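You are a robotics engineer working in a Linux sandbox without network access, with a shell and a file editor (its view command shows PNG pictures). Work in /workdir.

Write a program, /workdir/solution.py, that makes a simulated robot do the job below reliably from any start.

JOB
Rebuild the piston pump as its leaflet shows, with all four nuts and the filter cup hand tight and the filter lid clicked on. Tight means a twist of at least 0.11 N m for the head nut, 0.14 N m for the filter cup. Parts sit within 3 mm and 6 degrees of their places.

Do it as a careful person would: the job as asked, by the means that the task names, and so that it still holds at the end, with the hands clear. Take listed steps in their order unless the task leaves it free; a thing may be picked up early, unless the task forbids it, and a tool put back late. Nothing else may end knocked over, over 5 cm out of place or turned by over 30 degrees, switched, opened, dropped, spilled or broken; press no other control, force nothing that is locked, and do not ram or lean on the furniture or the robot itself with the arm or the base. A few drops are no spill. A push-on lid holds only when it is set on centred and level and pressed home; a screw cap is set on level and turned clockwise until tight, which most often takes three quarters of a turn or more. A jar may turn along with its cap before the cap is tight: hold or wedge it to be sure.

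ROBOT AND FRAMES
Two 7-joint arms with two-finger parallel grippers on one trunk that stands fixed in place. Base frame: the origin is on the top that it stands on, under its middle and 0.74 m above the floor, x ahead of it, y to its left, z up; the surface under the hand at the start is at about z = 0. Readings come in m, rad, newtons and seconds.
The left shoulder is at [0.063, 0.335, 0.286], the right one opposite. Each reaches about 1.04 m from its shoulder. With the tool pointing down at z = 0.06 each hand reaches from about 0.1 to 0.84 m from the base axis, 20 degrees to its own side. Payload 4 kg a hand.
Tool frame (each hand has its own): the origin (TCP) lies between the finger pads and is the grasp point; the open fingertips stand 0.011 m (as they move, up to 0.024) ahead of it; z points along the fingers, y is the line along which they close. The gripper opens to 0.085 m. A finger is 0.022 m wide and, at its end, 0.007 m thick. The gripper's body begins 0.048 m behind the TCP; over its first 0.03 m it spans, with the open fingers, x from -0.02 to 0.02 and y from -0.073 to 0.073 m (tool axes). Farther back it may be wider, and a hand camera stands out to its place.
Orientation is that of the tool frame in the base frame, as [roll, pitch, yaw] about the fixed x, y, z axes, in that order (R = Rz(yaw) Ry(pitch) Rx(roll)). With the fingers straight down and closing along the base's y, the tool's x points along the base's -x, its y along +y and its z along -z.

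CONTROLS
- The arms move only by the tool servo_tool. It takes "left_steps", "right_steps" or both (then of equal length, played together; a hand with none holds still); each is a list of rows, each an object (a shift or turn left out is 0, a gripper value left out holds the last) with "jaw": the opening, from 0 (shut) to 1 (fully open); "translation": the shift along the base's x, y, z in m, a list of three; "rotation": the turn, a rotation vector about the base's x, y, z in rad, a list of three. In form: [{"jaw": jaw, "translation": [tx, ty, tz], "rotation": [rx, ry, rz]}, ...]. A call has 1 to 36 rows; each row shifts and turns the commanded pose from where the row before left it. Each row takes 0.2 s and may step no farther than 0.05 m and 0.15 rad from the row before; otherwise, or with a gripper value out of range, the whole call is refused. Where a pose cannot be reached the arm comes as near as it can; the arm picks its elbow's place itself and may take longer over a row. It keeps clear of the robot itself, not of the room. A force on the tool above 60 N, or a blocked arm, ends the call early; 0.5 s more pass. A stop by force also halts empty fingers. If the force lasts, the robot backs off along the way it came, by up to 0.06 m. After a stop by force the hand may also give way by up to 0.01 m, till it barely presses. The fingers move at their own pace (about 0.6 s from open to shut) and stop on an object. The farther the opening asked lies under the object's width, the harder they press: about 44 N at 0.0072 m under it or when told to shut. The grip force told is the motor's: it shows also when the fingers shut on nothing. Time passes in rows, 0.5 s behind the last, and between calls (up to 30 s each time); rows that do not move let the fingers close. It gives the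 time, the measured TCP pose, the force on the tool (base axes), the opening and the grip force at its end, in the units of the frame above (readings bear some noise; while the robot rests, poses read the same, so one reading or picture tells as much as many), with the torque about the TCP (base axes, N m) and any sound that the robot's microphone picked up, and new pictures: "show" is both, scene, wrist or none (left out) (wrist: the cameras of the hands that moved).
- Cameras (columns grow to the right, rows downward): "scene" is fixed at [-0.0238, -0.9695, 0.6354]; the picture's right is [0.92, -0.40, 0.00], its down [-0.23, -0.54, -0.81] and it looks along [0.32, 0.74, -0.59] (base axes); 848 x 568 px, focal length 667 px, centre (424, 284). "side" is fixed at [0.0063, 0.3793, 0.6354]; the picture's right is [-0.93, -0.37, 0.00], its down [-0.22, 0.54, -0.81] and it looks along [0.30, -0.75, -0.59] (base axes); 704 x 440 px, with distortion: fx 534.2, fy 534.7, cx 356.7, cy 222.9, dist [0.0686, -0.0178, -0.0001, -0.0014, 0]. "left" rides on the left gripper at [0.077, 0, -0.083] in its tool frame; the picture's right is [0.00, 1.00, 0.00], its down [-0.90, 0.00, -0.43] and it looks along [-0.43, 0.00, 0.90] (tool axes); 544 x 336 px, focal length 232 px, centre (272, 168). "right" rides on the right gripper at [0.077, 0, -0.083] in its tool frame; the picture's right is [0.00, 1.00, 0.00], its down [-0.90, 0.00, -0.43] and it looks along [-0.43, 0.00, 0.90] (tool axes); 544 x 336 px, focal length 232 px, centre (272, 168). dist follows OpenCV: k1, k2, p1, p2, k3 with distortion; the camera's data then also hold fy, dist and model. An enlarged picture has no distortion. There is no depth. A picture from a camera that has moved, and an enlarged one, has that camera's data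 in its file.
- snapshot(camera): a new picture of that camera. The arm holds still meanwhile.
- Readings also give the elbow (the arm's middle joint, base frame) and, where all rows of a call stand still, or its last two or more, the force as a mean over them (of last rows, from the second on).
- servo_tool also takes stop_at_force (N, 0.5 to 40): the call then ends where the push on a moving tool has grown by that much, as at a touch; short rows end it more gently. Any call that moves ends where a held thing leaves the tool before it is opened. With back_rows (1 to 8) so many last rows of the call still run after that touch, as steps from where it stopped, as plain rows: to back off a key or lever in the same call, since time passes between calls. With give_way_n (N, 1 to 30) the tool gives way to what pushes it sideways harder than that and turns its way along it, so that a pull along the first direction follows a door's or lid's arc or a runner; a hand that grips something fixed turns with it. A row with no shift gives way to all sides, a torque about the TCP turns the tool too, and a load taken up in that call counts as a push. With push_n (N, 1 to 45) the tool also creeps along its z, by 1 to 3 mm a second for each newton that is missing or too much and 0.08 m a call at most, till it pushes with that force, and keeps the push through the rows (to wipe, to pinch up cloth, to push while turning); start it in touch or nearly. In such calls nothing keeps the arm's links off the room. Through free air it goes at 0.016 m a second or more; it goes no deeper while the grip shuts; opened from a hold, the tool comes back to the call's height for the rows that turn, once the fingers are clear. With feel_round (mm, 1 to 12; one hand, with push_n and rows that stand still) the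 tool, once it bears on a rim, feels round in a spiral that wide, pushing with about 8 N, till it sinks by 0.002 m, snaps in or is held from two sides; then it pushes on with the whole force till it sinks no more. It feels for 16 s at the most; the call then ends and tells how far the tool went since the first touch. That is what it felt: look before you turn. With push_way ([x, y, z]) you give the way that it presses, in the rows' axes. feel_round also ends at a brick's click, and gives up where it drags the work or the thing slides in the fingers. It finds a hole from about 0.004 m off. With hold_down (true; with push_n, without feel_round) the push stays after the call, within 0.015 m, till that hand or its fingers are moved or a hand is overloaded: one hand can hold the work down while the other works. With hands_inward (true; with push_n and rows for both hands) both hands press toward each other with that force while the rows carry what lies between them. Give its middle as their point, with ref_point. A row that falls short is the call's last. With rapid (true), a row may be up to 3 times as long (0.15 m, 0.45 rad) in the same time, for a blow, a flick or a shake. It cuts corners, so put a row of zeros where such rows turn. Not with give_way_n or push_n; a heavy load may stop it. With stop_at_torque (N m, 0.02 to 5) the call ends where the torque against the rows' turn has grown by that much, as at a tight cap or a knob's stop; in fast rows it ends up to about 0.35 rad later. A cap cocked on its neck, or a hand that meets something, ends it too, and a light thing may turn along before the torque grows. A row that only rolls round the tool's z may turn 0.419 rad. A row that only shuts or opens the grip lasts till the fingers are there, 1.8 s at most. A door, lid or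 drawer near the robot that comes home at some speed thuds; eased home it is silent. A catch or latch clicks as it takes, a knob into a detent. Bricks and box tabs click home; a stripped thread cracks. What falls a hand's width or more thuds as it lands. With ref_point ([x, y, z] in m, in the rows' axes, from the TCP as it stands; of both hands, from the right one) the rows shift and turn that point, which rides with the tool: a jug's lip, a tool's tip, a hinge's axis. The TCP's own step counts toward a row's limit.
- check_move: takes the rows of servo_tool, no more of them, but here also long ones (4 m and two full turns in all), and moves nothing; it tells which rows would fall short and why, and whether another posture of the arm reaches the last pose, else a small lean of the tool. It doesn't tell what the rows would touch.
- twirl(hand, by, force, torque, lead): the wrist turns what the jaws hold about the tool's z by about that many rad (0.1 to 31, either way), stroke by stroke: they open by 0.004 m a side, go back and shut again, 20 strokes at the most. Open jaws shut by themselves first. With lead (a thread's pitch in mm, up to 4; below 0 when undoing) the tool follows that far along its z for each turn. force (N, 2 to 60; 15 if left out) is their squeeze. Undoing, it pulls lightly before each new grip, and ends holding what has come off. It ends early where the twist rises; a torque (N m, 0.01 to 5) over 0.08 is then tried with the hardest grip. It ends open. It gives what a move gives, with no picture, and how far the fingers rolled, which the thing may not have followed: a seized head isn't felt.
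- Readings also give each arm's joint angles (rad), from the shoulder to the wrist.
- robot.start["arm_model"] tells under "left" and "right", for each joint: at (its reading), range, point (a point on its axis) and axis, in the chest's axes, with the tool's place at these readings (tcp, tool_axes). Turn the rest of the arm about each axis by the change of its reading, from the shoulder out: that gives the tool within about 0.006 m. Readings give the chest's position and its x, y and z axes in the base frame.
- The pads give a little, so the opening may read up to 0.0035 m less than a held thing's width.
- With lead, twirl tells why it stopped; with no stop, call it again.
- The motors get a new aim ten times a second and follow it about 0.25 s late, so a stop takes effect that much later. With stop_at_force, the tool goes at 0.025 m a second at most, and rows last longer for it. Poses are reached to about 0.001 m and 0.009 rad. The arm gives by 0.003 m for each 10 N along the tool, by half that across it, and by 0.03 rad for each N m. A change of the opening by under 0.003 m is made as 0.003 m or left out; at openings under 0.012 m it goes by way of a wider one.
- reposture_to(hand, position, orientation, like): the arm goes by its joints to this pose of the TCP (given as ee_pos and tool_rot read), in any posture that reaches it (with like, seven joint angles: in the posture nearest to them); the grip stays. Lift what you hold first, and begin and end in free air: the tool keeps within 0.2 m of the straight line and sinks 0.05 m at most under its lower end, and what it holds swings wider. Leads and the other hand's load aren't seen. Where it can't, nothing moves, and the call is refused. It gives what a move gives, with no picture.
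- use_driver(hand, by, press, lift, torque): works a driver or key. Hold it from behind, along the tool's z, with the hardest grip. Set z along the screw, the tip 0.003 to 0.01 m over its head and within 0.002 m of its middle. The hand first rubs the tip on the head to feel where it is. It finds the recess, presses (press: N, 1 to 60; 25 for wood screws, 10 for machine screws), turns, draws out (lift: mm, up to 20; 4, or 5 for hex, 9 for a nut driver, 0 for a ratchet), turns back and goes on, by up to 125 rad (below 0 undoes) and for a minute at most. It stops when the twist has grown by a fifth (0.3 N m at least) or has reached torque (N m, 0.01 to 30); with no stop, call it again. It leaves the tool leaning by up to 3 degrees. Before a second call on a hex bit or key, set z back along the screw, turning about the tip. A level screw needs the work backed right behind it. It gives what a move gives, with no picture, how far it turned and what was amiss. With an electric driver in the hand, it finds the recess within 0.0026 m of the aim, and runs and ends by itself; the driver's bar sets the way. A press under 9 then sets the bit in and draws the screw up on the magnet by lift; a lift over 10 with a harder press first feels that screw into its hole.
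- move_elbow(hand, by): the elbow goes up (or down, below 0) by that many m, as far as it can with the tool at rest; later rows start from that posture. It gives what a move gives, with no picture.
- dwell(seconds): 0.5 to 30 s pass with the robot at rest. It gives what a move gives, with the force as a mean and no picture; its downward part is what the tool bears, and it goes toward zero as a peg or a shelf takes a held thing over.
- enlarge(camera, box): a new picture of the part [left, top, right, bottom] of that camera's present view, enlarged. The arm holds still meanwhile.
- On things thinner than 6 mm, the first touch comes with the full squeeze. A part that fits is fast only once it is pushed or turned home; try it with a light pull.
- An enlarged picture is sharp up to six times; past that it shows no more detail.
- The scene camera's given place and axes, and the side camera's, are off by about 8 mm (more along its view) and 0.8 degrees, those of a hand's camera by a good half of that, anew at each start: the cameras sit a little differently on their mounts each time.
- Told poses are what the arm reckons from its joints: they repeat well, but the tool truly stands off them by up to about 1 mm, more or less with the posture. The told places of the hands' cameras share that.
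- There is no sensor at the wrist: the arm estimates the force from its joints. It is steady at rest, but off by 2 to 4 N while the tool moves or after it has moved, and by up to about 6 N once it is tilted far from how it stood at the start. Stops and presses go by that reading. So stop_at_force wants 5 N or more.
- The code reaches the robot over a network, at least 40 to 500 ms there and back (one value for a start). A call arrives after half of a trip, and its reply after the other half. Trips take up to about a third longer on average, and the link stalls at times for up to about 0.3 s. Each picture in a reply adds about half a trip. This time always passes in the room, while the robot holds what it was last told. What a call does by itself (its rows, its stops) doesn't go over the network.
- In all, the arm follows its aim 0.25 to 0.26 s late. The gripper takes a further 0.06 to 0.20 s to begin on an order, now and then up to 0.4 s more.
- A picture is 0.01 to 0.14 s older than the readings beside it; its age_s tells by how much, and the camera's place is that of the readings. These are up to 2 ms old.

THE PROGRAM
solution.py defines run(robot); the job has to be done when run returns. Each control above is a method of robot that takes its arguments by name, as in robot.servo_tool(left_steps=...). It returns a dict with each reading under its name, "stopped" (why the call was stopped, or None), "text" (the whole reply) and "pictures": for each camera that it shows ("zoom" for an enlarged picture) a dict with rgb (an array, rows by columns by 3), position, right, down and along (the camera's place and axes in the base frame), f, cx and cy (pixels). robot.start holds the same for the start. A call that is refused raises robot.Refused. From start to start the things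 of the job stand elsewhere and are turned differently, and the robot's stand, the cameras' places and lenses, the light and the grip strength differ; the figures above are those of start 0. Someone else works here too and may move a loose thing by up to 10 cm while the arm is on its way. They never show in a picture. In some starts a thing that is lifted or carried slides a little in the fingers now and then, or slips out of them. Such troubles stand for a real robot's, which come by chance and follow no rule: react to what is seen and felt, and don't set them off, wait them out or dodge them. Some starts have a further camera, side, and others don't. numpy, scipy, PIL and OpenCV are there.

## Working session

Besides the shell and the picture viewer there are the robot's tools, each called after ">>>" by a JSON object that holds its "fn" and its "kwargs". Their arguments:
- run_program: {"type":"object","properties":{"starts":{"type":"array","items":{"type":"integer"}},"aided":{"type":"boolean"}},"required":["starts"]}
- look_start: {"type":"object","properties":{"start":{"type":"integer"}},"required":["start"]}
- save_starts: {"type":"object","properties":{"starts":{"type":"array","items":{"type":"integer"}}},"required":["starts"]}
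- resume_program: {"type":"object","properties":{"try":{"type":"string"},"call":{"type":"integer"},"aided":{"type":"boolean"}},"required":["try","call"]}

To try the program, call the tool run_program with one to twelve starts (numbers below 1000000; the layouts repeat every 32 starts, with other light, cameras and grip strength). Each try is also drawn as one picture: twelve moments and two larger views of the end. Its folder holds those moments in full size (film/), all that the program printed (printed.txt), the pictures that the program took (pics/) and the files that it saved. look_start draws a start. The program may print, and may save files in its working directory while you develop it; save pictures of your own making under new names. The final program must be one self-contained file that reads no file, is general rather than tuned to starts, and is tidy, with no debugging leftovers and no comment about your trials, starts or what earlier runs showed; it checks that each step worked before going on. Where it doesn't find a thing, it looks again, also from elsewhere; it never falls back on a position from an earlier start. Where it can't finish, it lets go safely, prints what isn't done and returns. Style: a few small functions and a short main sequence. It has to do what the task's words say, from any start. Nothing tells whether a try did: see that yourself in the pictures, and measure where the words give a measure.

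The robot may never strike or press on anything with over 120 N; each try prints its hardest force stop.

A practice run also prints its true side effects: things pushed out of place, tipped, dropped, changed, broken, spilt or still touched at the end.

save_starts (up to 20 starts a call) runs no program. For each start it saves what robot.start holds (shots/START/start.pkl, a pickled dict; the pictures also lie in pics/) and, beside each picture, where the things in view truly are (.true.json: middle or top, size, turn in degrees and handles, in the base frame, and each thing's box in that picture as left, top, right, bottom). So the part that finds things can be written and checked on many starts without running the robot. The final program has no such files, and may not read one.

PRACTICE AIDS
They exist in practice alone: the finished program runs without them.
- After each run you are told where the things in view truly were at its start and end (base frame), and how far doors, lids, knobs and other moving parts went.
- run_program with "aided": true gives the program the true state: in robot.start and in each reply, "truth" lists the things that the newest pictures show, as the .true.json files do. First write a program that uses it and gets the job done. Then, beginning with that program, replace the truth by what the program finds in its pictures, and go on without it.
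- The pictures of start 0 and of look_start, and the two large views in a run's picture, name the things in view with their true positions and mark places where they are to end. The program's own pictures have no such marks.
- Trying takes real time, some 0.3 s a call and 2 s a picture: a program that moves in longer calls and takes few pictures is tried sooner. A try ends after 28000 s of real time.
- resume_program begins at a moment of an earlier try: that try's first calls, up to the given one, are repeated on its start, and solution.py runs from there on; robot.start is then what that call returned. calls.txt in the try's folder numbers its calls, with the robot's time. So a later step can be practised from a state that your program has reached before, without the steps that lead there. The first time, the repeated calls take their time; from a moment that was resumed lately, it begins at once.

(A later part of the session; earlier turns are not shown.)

View /tmp/m.jpg

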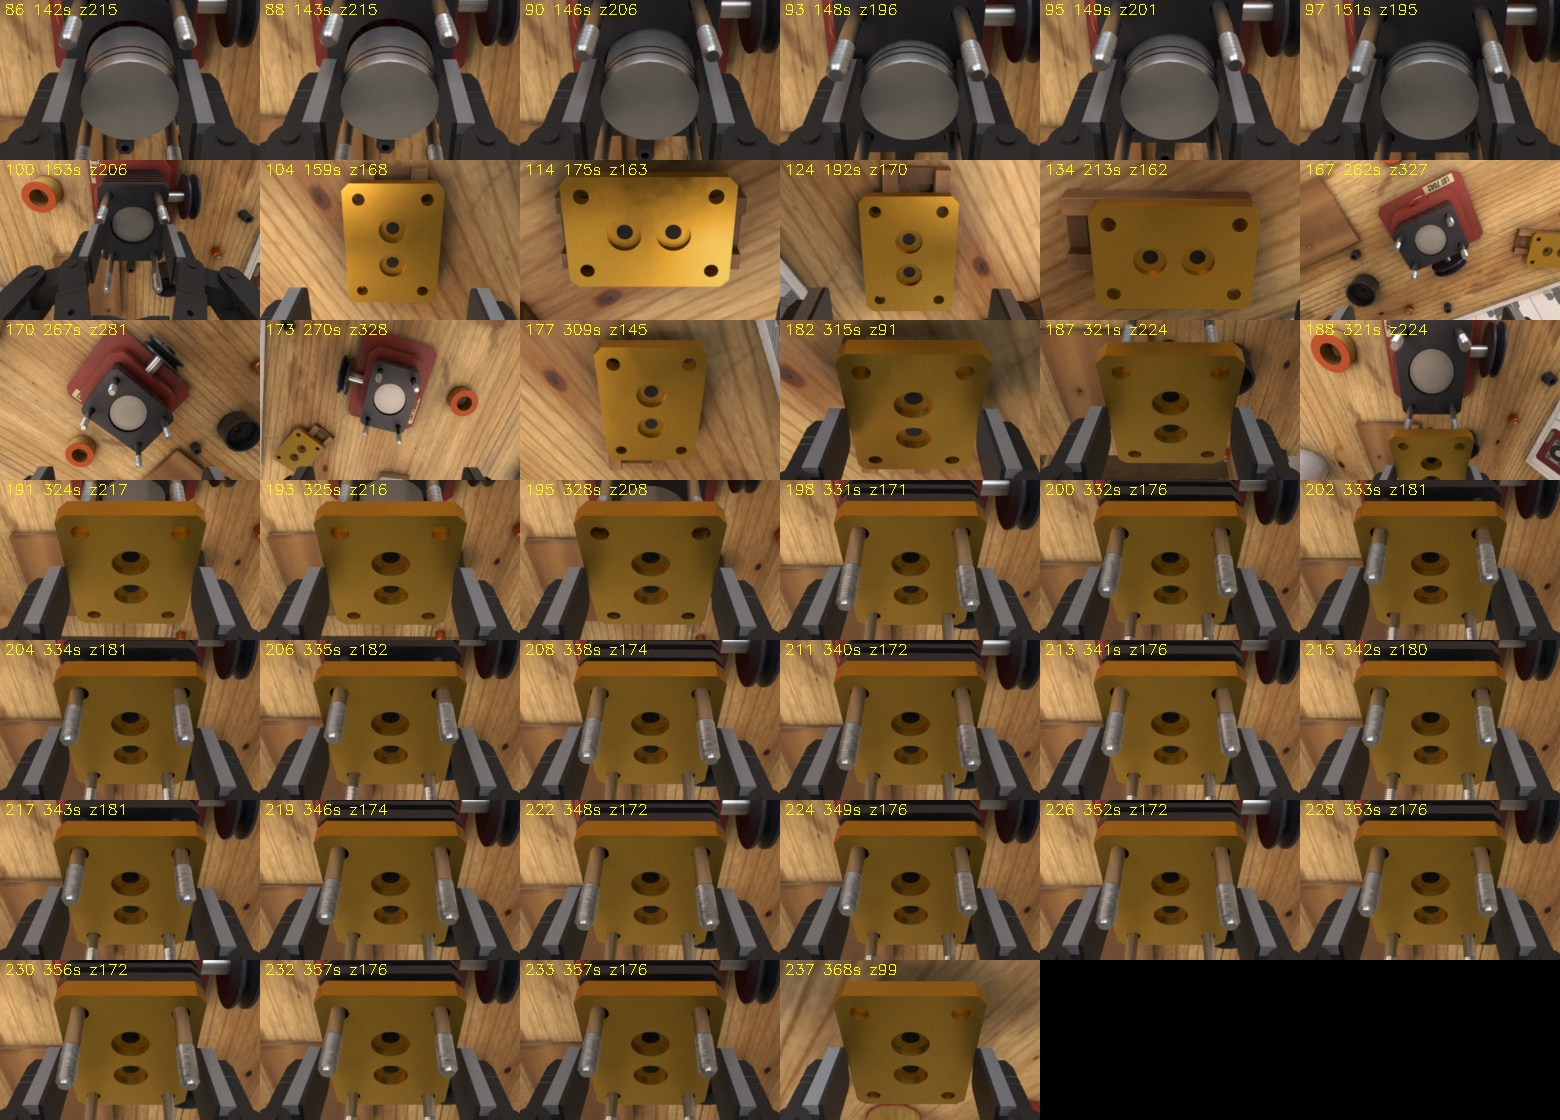

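```bash
cd /workdir && cat src/f_job.py
```

```text
# ---------------------------------------------------------------- the bench

# Polar stations (wrist distance, bearing, lean) from which the hand camera sees the whole bench.
SURVEY = [(290, -1.55, 0), (300, -0.9, 0), (370, -0.72, 0.33), (370, -0.2, 0.3), (300, -0.25, 0), (300, 0.4, 0),
          (363, 0.33, 0.33), (345, 0.8, 0.47), (389, 1.28, 0.3), (300, 1.05, 0), (270, 1.72, 0)]
WIDE = (136, 32, 408, 200)
HOVER = 60


class Bench:
    """What the robot knows of the pump and the things round it, and how the hand moves among them."""

    def __init__(self, arm):
        self.arm, self.pump, self.things, self.surveys = arm, Thing(CRANKCASE, None), [], 0
        self.load = self.taken = None        # the thing in the fingers, and how it sat there at first (tool frame)
        self.fixed, self.wall, self.calibrated, self.fell_at = [POLE], None, False, None
        self.wanted, self.tried = list(PARTS), []        # tried: the things that the hand has set out to pick up
        self.failed = []                     # the tool poses in which the hand has failed in the present step

    def survey(self, sought=None):
        """Looks the whole bench over, each time from other places than the last."""
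        for _ in range(4):
            turn, height = ((0, 400), (-0.22, 370), (0.2, 385))[self.surveys % 3]
            self.surveys += 1
            views = self.sweep(turn, height)
            if not self.find_pump(views):
                continue
            views += self.look_round(self.pump.middle if self.fell_at is None else self.fell_at)
            if self.calibrated or self.calibrate(views):
                return self.take_stock(views, sought)
        raise Trouble("the crankcase was not found")

    def take_stock(self, views, sought):
        leaflet, self.fell_at = find_leaflet(views, self.pump.where), None
        for view in views:
            view.screens += leaflet + [self.pump, POLE]
        parts = [part for part in find(views, self.wanted) if self.pump.distance([part.middle]) > 0]
        self.things = leaflet + parts + find(views, [NUT_BLOCK]) + find(views, [PISTON_BLOCK])
        if sum(part.kind is sought and part.score > 0.6 for part in parts) < self.wanted.count(sought):
            known = [thing for thing in self.obstacles() if thing.score > 0.55 and thing.kind in PARTS and
                     thing.kind is not sought]
            self.things += find_tumbled(views, sought, self.pump, known + leaflet + [POLE])

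    def sweep(self, turn, height):
        arm, views = self.arm, []
        arm.swing(arm.raised(arm.station(), height))
        arm.grip(OPEN)
        arm.relax()
        for radius, way, lean in SURVEY[::1 if arm.station()[1] < 0 else -1]:
            arm.swing((radius, min(way + turn, 1.72), height, 0, lean))
            views.append(arm.picture(WIDE))
        return views

    def find_pump(self, views):
        found = [thing for view in views for thing in find([view], [self.pump.kind]) if thing.score > 0.35]
        if found:
            best = max(found, key=lambda thing: thing.score)
            turn = 0 if self.pump.where is None else round(wrap(self.pump.yaw - best.yaw) / np.pi) * np.pi
            self.pump.where = moved(best.where, turn=turn * UP)
            self.wall = self.wall or Thing(WALL, pose(best.where[:3, 3]))
        return bool(found)

    def look_round(self, spot):
        """Views of this spot from three sides, or from as near to it as the hand can get."""
        views = []
        for side, height in ((2.0, 250), (0, 205), (-2.0, 250)):
            yaw = bearing(spot - self.arm.shoulder) + side
            options = [(np.hypot(x, y), OPEN, hand_pose((spot[0] + x, spot[1] + y, height), yaw))
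                       for x in range(-150, 151, 50) for y in range(-150, 151, 50)]
            with contextlib.suppress(Trouble):
                self.travel(choose(self, options, least=15))
            views.append(self.arm.picture((136, 52, 408, 220)))
        return views

    def calibrate(self, views):
        """Finds how the camera sits on the hand, from views of the crankcase all round and one of the fingers.

        The black pulley then tells which way round the crankcase stands.
        """
        arm, pump = self.arm, self.pump
        arm.grip(15)
        shape, front = pads(arm.width), (10, 0, 12)
        own = arm.close_up(apply(arm.tool, np.vstack(shape.corners)), 12)
        own.screens = []
        hand, score = fit_near(own, shape, own.tool)
        mount, where = fit_mount([view for view in views if view.shows(pump.where[None, :3, 3])[0]], pump.kind.shape,
                                 pump.where, apply(inv(CAMERA), front), apply(inv(own.camera) @ hand, front))
        self.calibrated = score > 0.5 and all(refine([view], pump.kind.shape, where)[1] > 0.35 for view in views[-3:])
        if self.calibrated:
            for view in views:
                view.camera = view.told @ mount
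            wheel = PULLEY.shape.middle + [(x, 0, z) for x in (-16, 0, 16) for z in (5, 20)]
            ways_round = where, moved(where, turn=np.pi * UP)
            arm.mount, pump.where = mount, min(ways_round, key=lambda way: brightness(views[-3:], apply(way, wheel)))
        return self.calibrated

    def best(self, kind):
        """The likeliest thing of this kind. Those far from the pump may belong to another kit, small ones above all."""
        def rank(thing):
            beyond = max(norm(thing.middle[:2] - self.pump.middle[:2]) - 335, 0)
            return thing.score - beyond / 600 - (kind in (NUT, VALVE)) * min(beyond / 60, 0.25)

        def tries(thing):
            return sum(other.kind is kind and other.covers(thing) for other in self.tried)

        found = [thing for thing in self.things if thing.kind is kind and rank(thing) > 0.28 + 0.05 * bool(tries(thing))
                 and min(norm((thing.middle - self.arm.shoulder)[:2]), self.wall.distance([thing.middle])) > 95]
        return max(found, key=lambda thing: rank(thing) - 0.1 * tries(thing), default=None)

    def obstacles(self):
        return self.things + self.fixed + [self.pump, Thing(PULLEY, self.pump.where), self.wall]

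    def gaps(self, points, but=None):
        """How far the points keep from the bench's top and from each thing near them."""
        low, high = points.min(0), points.max(0)
        things = [thing for thing in self.obstacles() if thing.score > (0.45 if thing.kind in PARTS else 0.35)
                  and norm(np.clip(thing.middle, low, high) - thing.middle) < thing.kind.shape.radius + 25
                  and not (but and thing.kind in PARTS and thing.covers(but))]
        return np.array([low[2]] + [thing.distance(points) for thing in things])

    def route(self, goal, opening):
        """Polar stations that lead over everything in the way to above the pose. The hand rolls without lean."""
        arm = self.arm
        points = hand_points(round(max(arm.width, opening or 0)))
        if self.load:
            points = np.r_[points, self.load.corners]
        ends = [arm.station(), arm.polar(goal)]
        if abs(ends[1][3] - ends[0][3]) > 1.5:
            ends[1:1] = [end * (1, 1, 1, 1, 0) for end in ends]
        for height in range(int(self.pump.kind.shape.top + points[:, 2].max()) + 18, 400, 30):
            stations = [arm.raised(end, height) for end in ends]
            if all(self.gaps(apply(tool, points)).min() > 15 for tool in arm.arc(stations)):
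                break
        return stations

    def travel(self, goal, opening=None):
        """Moves to above the pose, and comes down to it feeling for what isn't known."""
        arm = self.arm
        arm.relax()
        stations = self.route(goal, opening)
        arrived = arm.swing(*stations, opening=opening)
        if arrived and arm.relax():
            arrived = arm.swing(stations[-1])
        if arrived and stations[-1][2] > goal[2, 3] + 5:
            arrived = arm.swing(arm.polar(goal), stop_at_force=14)
        self.check_load()
        if not arrived or norm((goal - arm.tool)[:3, 3]) > 12:
            self.failed.append(goal)
            raise Trouble("the hand's way was blocked")

    def check_load(self):
        if self.load and not self.arm.holds(self.load.width(np.eye(4)), 9):
            name, self.load, self.fell_at = self.load.kind.name, None, self.arm.tool[:3, 3]
            raise Trouble(f"the {name} left the fingers")

    def release(self):
        self.load = None
        self.arm.grip(self.arm.width + 9)

    def measure_load(self):
        """Looks how the load sits in the fingers, in which it may have slid and turned. Gives the tool's pose."""
        self.check_load()
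        load, shape = self.load, self.load.kind.shape
        view = self.arm.close_up(apply(self.arm.tool, load.corners), 8)
        view.screens.append(self.pump)
        last, held = view.tool @ load.where, view.tool @ self.taken
        where, load.score = refine([view], shape, search(view, shape, [last], 5), FREE, held=held)
        if load.score < 0.55:
            slid = [search(view, shape, [moved(held, -drop * UP, turn * view.tool[:3, 1])
                                         for turn in np.arange(-3, 4) * 0.1], 1) for drop in np.arange(-6, 18, 1.5)]
            fits = [refine([view], shape, guess, FREE, held=held) for guess in slid]
            other, score = max(fits, key=lambda fit: fit[1])
            if score > load.score + 0.03:
                where, load.score = other, score
        if load.score > 0.33:
            load.where = inv(view.tool) @ where
        return view.tool

    def measure_pump(self, *screens):
        """Fits the pump's pose from close by and gives the view. Where it has been moved, finds it again."""
        arm, pump = self.arm, self.pump
        top = pump.kind.shape.top
        view = arm.close_up(apply(pump.where, [(*corner, z) for corner in DECK for z in (top - 84, top + 10)]), 10)
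        view.screens += screens
        where, score = refine([view], pump.kind.shape, search(view, pump.kind.shape, [pump.where], 6), FLAT)
        view.screens = view.screens[:1]
        if score > 0.4:
            pump.where = where
            return view
        arm.swing(arm.raised(arm.station(), 340))
        if not self.find_pump([arm.picture((70, 0, 474, 250))]):
            self.survey()


# ---------------------------------------------------------------- picking up

def with_tips_at(tips, thing):
    return tips @ pose(-fingertip(thing.width(tips)) * UP)


def kept_above(tips, thing, down, margin):
    """The fingertips' pose, drawn back so that they keep off what the thing stands on, or will, with that side down."""
    reach = np.abs(down @ tips[:3, :2]) @ (11.25, thing.width(tips) / 2 + 13)
    return moved(tips, -max(tips[:3, 3] @ down + reach + margin - (thing.corners @ down).max(), 0) * down)


def spins(kind):
    """The turns about its axis at which a thing can be gripped, each with a cost."""
    return [(spin, 12 * (kind is NUT) * abs(np.sin(3 * spin)))
            for spin in np.arange(0, 6.2, QUARTER if kind.period == np.pi else np.pi / 12)]


def upright_grasps(thing):
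    """Tool poses with the fingers on both sides of the thing. A leaning finger holds with its lower corner."""
    leans = (0.12, -0.12, 0.22, -0.22, 0.3, -0.3, 0.38, -0.38, 0.46, 0.54, 0.62, 0.7, -0.56, -0.7, 0.85, 1)
    holds = [(0, 0), (0, 6), (0, -6)] + [(lean, np.clip(20 * lean, -6, 6)) for lean in leans]
    for (spin, cost), (lean, across) in itertools.product(spins(thing.kind), holds):
        tips = thing.where @ hand_pose((thing.kind.tips + 5 * abs(np.sin(lean))) * UP, spin, lean)
        cost += abs(across) / 2 + 40 * (not -0.4 < lean < 0.8) + 100 * abs(tips[2, 1])
        yield with_tips_at(kept_above(tips @ pose((across, 0, 0)), thing, -UP, 0.6), thing), cost


def righting_grasps(thing):
    """Tool poses for a fallen thing. Fingers that lean over it can turn it by up to a quarter; others only move it."""
    kind, middle = thing.kind, thing.middle
    straights = [thing.where @ hand_pose(kind.shape.middle, spin) for spin, _ in spins(kind)]
    slope = min(abs(straight[2, 1]) for straight in straights)
    holds = [(lean, rise, 5 * np.sin(lean)) for lean in (1.1, 1, 0.7, 0.35, 0, -0.2, -0.36) for rise in (-6, -2, 15)]
    holds += [(lean, -4, across) for lean in (0.35, 0.15, 0, -0.15, -0.36) for across in (9, -9)]
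    for straight, (lean, rise, across) in itertools.product(straights, holds):
        if abs(straight[2, 1]) > slope + 0.15 or thing.body[:, 2].max() < middle[2] + rise + 5:
            continue
        tilt = wrap(lean_of(straight) - 0.3) + 0.3
        turn = tilt if tilt < 1.85 else tilt - QUARTER
        turn *= abs(lean - turn) < 0.72
        tips = moved(straight @ pose(turn=(0, lean - tilt, 0)), rise * UP + across * heading(yaw_of(straight)))
        down = tips[:3, :3] @ (-np.sin(lean - turn), 0, np.cos(lean - turn))
        tips = kept_above(tips, thing, down, kind.tips + 6 if kind is PISTON and turn == tilt else 1)
        cost = 6 + rise + 15 * (abs(across) > 5) + 40 * abs(straight[2, 1]) + (25 * abs(lean - turn) if turn else 100)
        yield with_tips_at(kept_above(tips, thing, -UP, 1.2), thing), cost


def grasps(thing):
    """The tool poses in which the thing can be gripped, each with a cost."""
    return righting_grasps(thing) if thing.tilt > 0.45 else upright_grasps(thing)


def choose(bench, options, but=None, least=1.2):
    """Of these options (cost, opening, tool poses), the first pose of the easiest that keeps clear of other things."""
    arm, roll = bench.arm, bench.arm.station()[3]

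    def crowding(opening, tool):
        floor, *gaps = bench.gaps(apply(tool, hand_points(round(opening))), but)
        if floor < 0.5 or min(gaps, default=least) < least:
            return np.inf
        return min((np.maximum(14 - np.array(gaps), 0) ** 2).sum() / 12, 30) + 30 * max(1 - min(gaps, default=1), 0)

    def doubt(tool):
        return sum(15 * (tool[:3, 1] @ other[:3, 1]) ** 4 + 15 * (norm(turn_between(tool, other)) < 0.3)
                   for other in bench.failed if norm((tool - other)[:2, 3]) < 40)

    def cheapest(entries, count):
        return sorted((entry for entry in entries if entry[0] < np.inf), key=lambda entry: entry[0])[:count]

    options = cheapest(((cost + sum(map(arm.strain, tools)) + doubt(tools[0]) + abs(arm.polar(tools[0])[3] - roll),
                         opening, tools) for cost, opening, *tools in options), 320)
    for _, opening, tools in cheapest(((cost + sum(crowding(opening, tool) for tool in tools), opening, tools)
                                       for cost, opening, tools in options), 30):
        if all(arm.reaches(*bench.route(tool, opening), arm.polar(tool)) for tool in tools):
            return tools[0]
    raise Trouble("the hand finds no way to the place")


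def recognise(bench, thing):
    """Makes sure of a thing from close by. Gives the tool's pose."""
    view, kind = bench.arm.close_up(thing.corners, 13), thing.kind
< truncated lines 278-319 >
...VER * UP), opening)
            above = recognise(bench, thing)
            continue
        free = arm.glide(moved(tool, 25 * UP), above, stop_at_force=12) and arm.shift(-25 * UP, step=5, stop_at_force=8)
        if free or arm.tool[2, 3] < tool[2, 3] + 1.5:
            arm.grip(width - 12)
            if arm.holds(width):
                bench.taken = as_gripped(thing, arm.close_up(thing.corners, 8).tool)
                bench.load = Thing(kind, bench.taken)
                bench.things.remove(thing)
                if kind is PLATE and 8 < thing.foot < 20:
                    bench.fixed.append(Thing(PLATE_REST, PLATE_REST.resting(thing.middle * (1, 1, 0), thing.yaw)))
                arm.shift(40 * UP, step=15)
                return bench.check_load()
            arm.grip(opening)
        arm.shift(HOVER * UP)
        bench.failed.append(tool)
        above = None
    raise Trouble(f"the {kind.name} could not be gripped")


def free_spots(bench, room):
    """The places round the pump that have most room, each with a cost for what it lacks of this much."""
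    things = [thing for thing in bench.obstacles() if thing.score > 0.35]
    grid = bench.pump.where[:3, 3] + list(itertools.product(range(-200, 161, 40), range(-260, 261, 40), [0]))
    found = [(max(room - min(thing.distance([at + 5 * UP]) for thing in things), 0), at)
             for at in grid if 260 < norm((at - bench.arm.shoulder)[:2]) < 600]
    return sorted(found, key=lambda spot: spot[0])[:24]


def ways_to_lay(bench):
    """Options for putting the load on a free spot: upright if the grip allows, else so that it can be righted next."""
    load, opening = bench.load, bench.arm.width + 9
    upright, places = np.arctan2(load.where[0, 2], -load.where[2, 2]), free_spots(bench, load.kind.shape.radius + 40)
    for tilt in np.array([0, 1, -1, 2]) * QUARTER:
        if not -0.75 < wrap(upright + tilt) < 1.2 or (load.kind is PISTON and not tilt):
            continue
        tool = hand_pose((0, 0, 0), 0, wrap(upright + tilt))
        laid = Thing(load.kind, tool @ load.where)
        regrip = inv(tool) @ min(grasps(laid), key=lambda grasp: grasp[1] + laid.width(grasp[0]))[0]
        for (cost, at), yaw in itertools.product(places, np.arange(12) * np.pi / 6):
            tool = hand_pose((0, 0, 0), yaw, wrap(upright + tilt))
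            laid = Thing(load.kind, tool @ load.where)
            tool = moved(tool, at - (*laid.middle[:2], laid.foot))
            if tilt:
                yield cost / 2, opening, tool, tool @ regrip
            else:
                yield cost / 2, opening, tool


def set_down(bench):
    """Puts the load on the bench, so that it can be gripped anew."""
    arm, load = bench.arm, bench.load
    bench.measure_load()
    bench.travel(moved(choose(bench, ways_to_lay(bench)), 25 * UP))
    laid = Thing(load.kind, bench.measure_load() @ load.where)
    arm.shift(-(laid.foot + 3) * UP, step=2, stop_at_force=9)
    bench.check_load()
    bench.things.append(Thing(load.kind, arm.tool @ load.where))
    bench.release()
    arm.shift(HOVER * UP, step=10)


# ---------------------------------------------------------------- putting together

FIRST_ROLL, STROKE = 2.6, 5 * np.pi / 3       # after such a stroke back, the fingers meet a nut's flats again


@dataclass
class Step:
    kind: Kind
    seat: tuple             # where the part's foot ends, in the pump's frame
    entry: float            # the foot's height where it first meets the pump
    release: float          # and where the fingers let go
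    fasten: object = None
    put_in: bool = False
    turn: float = 0         # how the part is turned on its seat


def placing_pose(bench, step, height, turn=None):
    """The tool pose that puts the load's foot over its seat at this height."""
    seat = pose((*step.seat[:2], height), (step.turn if turn is None else turn) * UP)
    return bench.pump.where @ seat @ inv(bench.load.where)


def ways_to_place(bench, step):
    """Options for putting the load in. A part that has just been righted is stood up and looked at first."""
    for quarter in range(0, 4, 2 if step.release < 120 else 1):
        tool = placing_pose(bench, step, step.release, quarter * QUARTER)
        if (-0.7 if step.kind is PISTON else -0.42) < lean_of(tool) < 0.8:
            yield 20 * (quarter % 2), bench.arm.width + 9, tool


def fetch(bench, step):
    """Gets the step's part into the fingers, in a grip with which it can be put in."""
    for _ in range(7):
        if not bench.load:
            if not bench.best(step.kind):
                raise Trouble(f"no {step.kind.name} was found")
            pick(bench, bench.best(step.kind))
        try:
            tool = choose(bench, ways_to_place(bench, step))
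            step.turn = round(bearing((inv(bench.pump.where) @ tool @ bench.load.where)[:, 0]) / QUARTER) * QUARTER
            return
        except Trouble:
            set_down(bench)
    raise Trouble(f"the {step.kind.name} cannot be held so that it goes in")


def bring(bench, step):
    """Carries the load to the pump and lines it up just over its place."""
    arm, clear = bench.arm, max(bench.pump.kind.shape.top + 16, step.entry + 10)
    for _ in range(4):
        above = placing_pose(bench, step, clear)
        bench.travel(moved(above, -50 * heading(yaw_of(above))))
        tool = bench.measure_load()
        if bench.load.score < 0.33:
            raise Trouble(f"the {step.kind.name} was not recognised in the fingers")
        if bench.measure_pump(Thing(step.kind, tool @ bench.load.where)):
            break
    else:
        raise Trouble("the pump was not recognised")
    above = placing_pose(bench, step, clear)
    arm.glide(above, tool)
    arm.glide(placing_pose(bench, step, step.entry + 4), above, stop_at_force=10)


def line_up(bench, step, height):
    """Corrects the hand's pose until the load is seen straight over its seat."""
    for _ in range(4):
        tool = bench.measure_load()
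        goal = placing_pose(bench, step, height)
        shift, turn = (goal - tool)[:3, 3], turn_between(tool, goal)
        if norm(shift[:2]) < 0.45 and norm(turn) * step.kind.shape.radius < 0.6:
            return
        bench.arm.shift(0.8 * shift, 0.8 * turn)


def lower(bench, step):
    """Lowers the load into its place. Where it catches, it feels round for the way or lines up anew."""
    arm, overrun = bench.arm, 0 if step.kind in (PISTON, FILTER) else 3

    def to_go():
        bench.check_load()
        return (inv(bench.pump.where) @ arm.tool @ bench.load.where)[:3, 3] - (*step.seat[:2], step.release)

    def undisturbed():
        before = bench.load.corners
        bench.measure_load()
        return bench.load.score > 0.33 and np.abs(bench.load.corners - before).max() < 2

    line_up(bench, step, step.entry + 4)
    for attempt in range(5):
        free = arm.shift(-min(to_go()[2] + overrun, 8) * UP, step=1, stop_at_force=7)
        if free and to_go()[2] > 5:
            free = undisturbed() and arm.shift((3 - to_go()[2]) * UP, step=5, stop_at_force=12)
        if free and to_go()[2] + overrun > 1:
            arm.shift(-(to_go()[2] + overrun) * UP, step=1, stop_at_force=7)
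        bench.measure_load()
        gap, guided = to_go()[2], step.entry - step.release - 6        # from there on it slides home by itself
        if gap < max(2 + (attempt > 1), min(guided, 8 + 12 * attempt)) and norm(to_go()[:2]) < 3:
            return
        if max(guided, 2) < gap < guided + 7.5 and attempt % 2:
            arm.play([{}, {}], push_n=9, feel_round=3, push_way=[0, 0, -1])
        else:
            arm.shift(5 * UP)
            line_up(bench, step, to_go()[2] + step.release)
    raise Trouble(f"the {step.kind.name} does not go into its place")


def seen_on_pump(bench, step, height):
    """Draws the hand back and looks for the part over its seat. Gives it, and whether it is down at this height."""
    arm, kind, shape, seen = bench.arm, step.kind, CROWN if step.kind is PISTON else step.kind.shape, []
    for turn in (0, 0.9, -0.9):
        seat = bench.pump.where @ pose(step.seat)
        goal = hand_pose(apply(seat, (0, 0, max(step.entry - step.seat[2], 10) + 75)), yaw_of(arm.tool) + turn)
        arm.shift(max(goal[2, 3] - arm.tool[2, 3], 0) * UP)
        if turn or abs(lean_of(arm.tool)) > 0.15 or norm((goal - arm.tool)[:2, 3]) > 30:
            bench.travel(choose(bench, [(0, arm.width, moved(goal, turn=k * UP)) for k in (0, 2, -2)]))
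        view = bench.measure_pump(Thing(kind, seat))
        if not view:
            continue
        view.screens += [] if kind is PISTON else [bench.pump]
        guesses = [bench.pump.where @ pose((*step.seat[:2], foot), spin * UP)
                   for foot in np.arange(step.seat[2], step.entry + 3, 1.5)
                   for spin in np.arange(6 if kind is NUT else 1) * np.pi / 18]
        where, score = refine([view], shape, search(view, shape, guesses, 1), reaches=(3, 2, 2))
        if score > 0.45 and norm(apply(inv(bench.pump.where), where[:3, 3])[:2] - step.seat[:2]) < 2.5:
            seen.append(where)
            if np.mean(seen, 0)[2, 3] < height + 3:
                return Thing(kind, where), True
    if not seen:
        step.put_in = False
        raise Trouble(f"the {kind.name} is not seen on the pump")
    return Thing(kind, seen[-1]), False


def stroke(arm, kind, pitch, free):
    """Turns the gripped part clockwise as far as the wrist goes: the free turn in one go, then bit by bit.

    Tells whether it is tight. The cup then stops the turn again and again; a nut's corners pry the fingers apart.
    """
    narrowest, stops = arm.width, 0
    options = {} if kind is NUT else {"stop_at_torque": 0.35}
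    for _ in range(20):
        room = arm.station()[3] - (FIRST_ROLL - STROKE)
        if room < 0.15:
            return False
        turn = min(room, max(free, np.pi / 6))
        stops = 0 if arm.shift(-turn * pitch * (free > 0) * UP, -turn * UP, swing=0.21, **options) else stops + 1
        if arm.fell_short:
            break
        free -= room - (arm.station()[3] - (FIRST_ROLL - STROKE))
        narrowest = min(narrowest, arm.width)
        if stops == 3 or (kind is NUT and arm.width > narrowest + 0.95):
            return True
    arm.grip(arm.width + 12)
    raise Trouble(f"the wrist could not turn the {kind.name}")


def screw_down(bench, step, part):
    """Screws the part down, stroke by stroke, until it is tight."""
    arm, kind, size = bench.arm, step.kind, part.width(part.where)
    pitch, tips = (1 / (2 * np.pi), 9) if kind is NUT else (1.5 / (2 * np.pi), 15)      # pitch per rad
    foot = np.clip(part.foot + 1.5, step.seat[2], step.release)
    free = (foot - step.seat[2]) / pitch - 1.2
    radius, way = arm.polar(hand_pose(part.middle, 0))[:2]
    roll = FIRST_ROLL - (way + FIRST_ROLL - part.yaw) % (kind.period or 0.01)
    station = np.array([radius, way, foot + tips + fingertip(size), roll, 0])
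    arm.relax()
    arm.swing(arm.raised(station, arm.tool[2, 3]), opening=size + 12)
    arm.swing(station, stop_at_force=12)
    for _ in range(int(free / STROKE) + 5):
        arm.grip(size - 12)
        if not arm.holds(size):
            arm.grip(size + 12)
            raise Trouble(f"the {kind.name} could not be gripped for turning")
        tight = stroke(arm, kind, pitch, free)
        arm.grip(size + 12)
        if tight:
            return
        arm.shift(0 * UP, STROKE * UP, swing=0.21)
        free, roll = free - (roll - FIRST_ROLL + STROKE), FIRST_ROLL
    raise Trouble(f"the {kind.name} does not get tight")


def press_home(bench, step, part):
    """Presses on the lid's middle with the shut fingertips until it has clicked."""
    arm = bench.arm
    top = apply(part.where, (0, 0, 18))
    bench.travel(hand_pose(top + (fingertip(0) + 12) * UP, yaw_of(arm.tool)), 0)
    for force in (32, 40):
        arm.shift(-30 * UP, step=1.6, stop_at_force=force)
        arm.shift(15 * UP, step=5)
        if "snap" in arm.heard:
            return
    raise Trouble("the lid did not click")


STEPS = ([Step(CYLINDER, (0, 0, 50), 134, 50), Step(PISTON, (0, 0, 24), 55, 47), Step(PLATE, (0, 0, 94), 134, 94)]
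         + [Step(VALVE, (*pocket, 98), 102, 98) for pocket in POCKETS] + [Step(HEAD, (0, 0, 102), 134, 102)]
         + [Step(NUT, (*stud, 122), 134, 128, screw_down) for stud in STUDS]
         + [Step(CUP, (0, 0, 128), 137, 133, screw_down), Step(FILTER, (0, 0, 139), 158, 141.5),
            Step(LID, (0, 0, 153), 158, 154, press_home)])


def install(bench, step):
    """Puts the step's part in, unless it is there already, fastens it and checks that it sits in its place."""
    if bench.load or not step.put_in:
        step.put_in = False
        fetch(bench, step)
        bring(bench, step)
        step.put_in, bench.arm.heard = True, ""        # even if it slips now, it may drop into its place
        lower(bench, step)
        bench.release()
    part, down = seen_on_pump(bench, step, step.release if step.fasten else step.seat[2])
    if not down:
        step.put_in = False
        bench.things.append(part)
        pick(bench, part)
        raise Trouble(f"the {step.kind.name} caught on its way down")
    if step.fasten:
        step.fasten(bench, step, part)
        part, down = seen_on_pump(bench, step, step.seat[2])
        if not down:
            raise Trouble(f"the {step.kind.name} is not down on its seat")
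    spin = part.yaw - bench.pump.yaw if step.kind is NUT else 0
    bench.pump.add(Thing(step.kind, bench.pump.where @ pose(step.seat, spin * UP)))
    bench.wanted.remove(step.kind)


def persevere(bench, step):
    """Does the step. After trouble it looks the bench over and tries again, in the end with a new grip."""
    bench.failed = []
    for attempt in range(7):
        try:
            if attempt > 1 and bench.load:
                step.put_in = False
                set_down(bench)
            if attempt and not bench.load and not step.put_in:
                bench.survey(step.kind)
            return install(bench, step)
        except (Trouble, bench.arm.robot.Refused) as trouble:
            print(f"Trouble: {trouble}.")
    raise Trouble(f"the {step.kind.name} could not be fitted")


def park(arm):
    """Swings the idle arm out of the way."""
    here = arm.raised(arm.station(), 390) - (40, 0, 0, 0, 0)
    arm.swing(here, (400, 0.9, 400, here[3], 0))


def run(robot):
    bench, steps = Bench(Arm(robot, "right")), list(STEPS)
    try:
        park(Arm(robot, "left"))
        bench.survey()
        while steps:
            persevere(bench, steps[0])
            steps.pop(0)
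    except (Trouble, robot.Refused) as trouble:
        print(f"Stopped: {trouble}. Not done: {', '.join(step.kind.name for step in steps)}.")
        if bench.load:
            with contextlib.suppress(Trouble, robot.Refused):
                set_down(bench)
    bench.arm.swing(bench.arm.raised(bench.arm.station(), 320))
```

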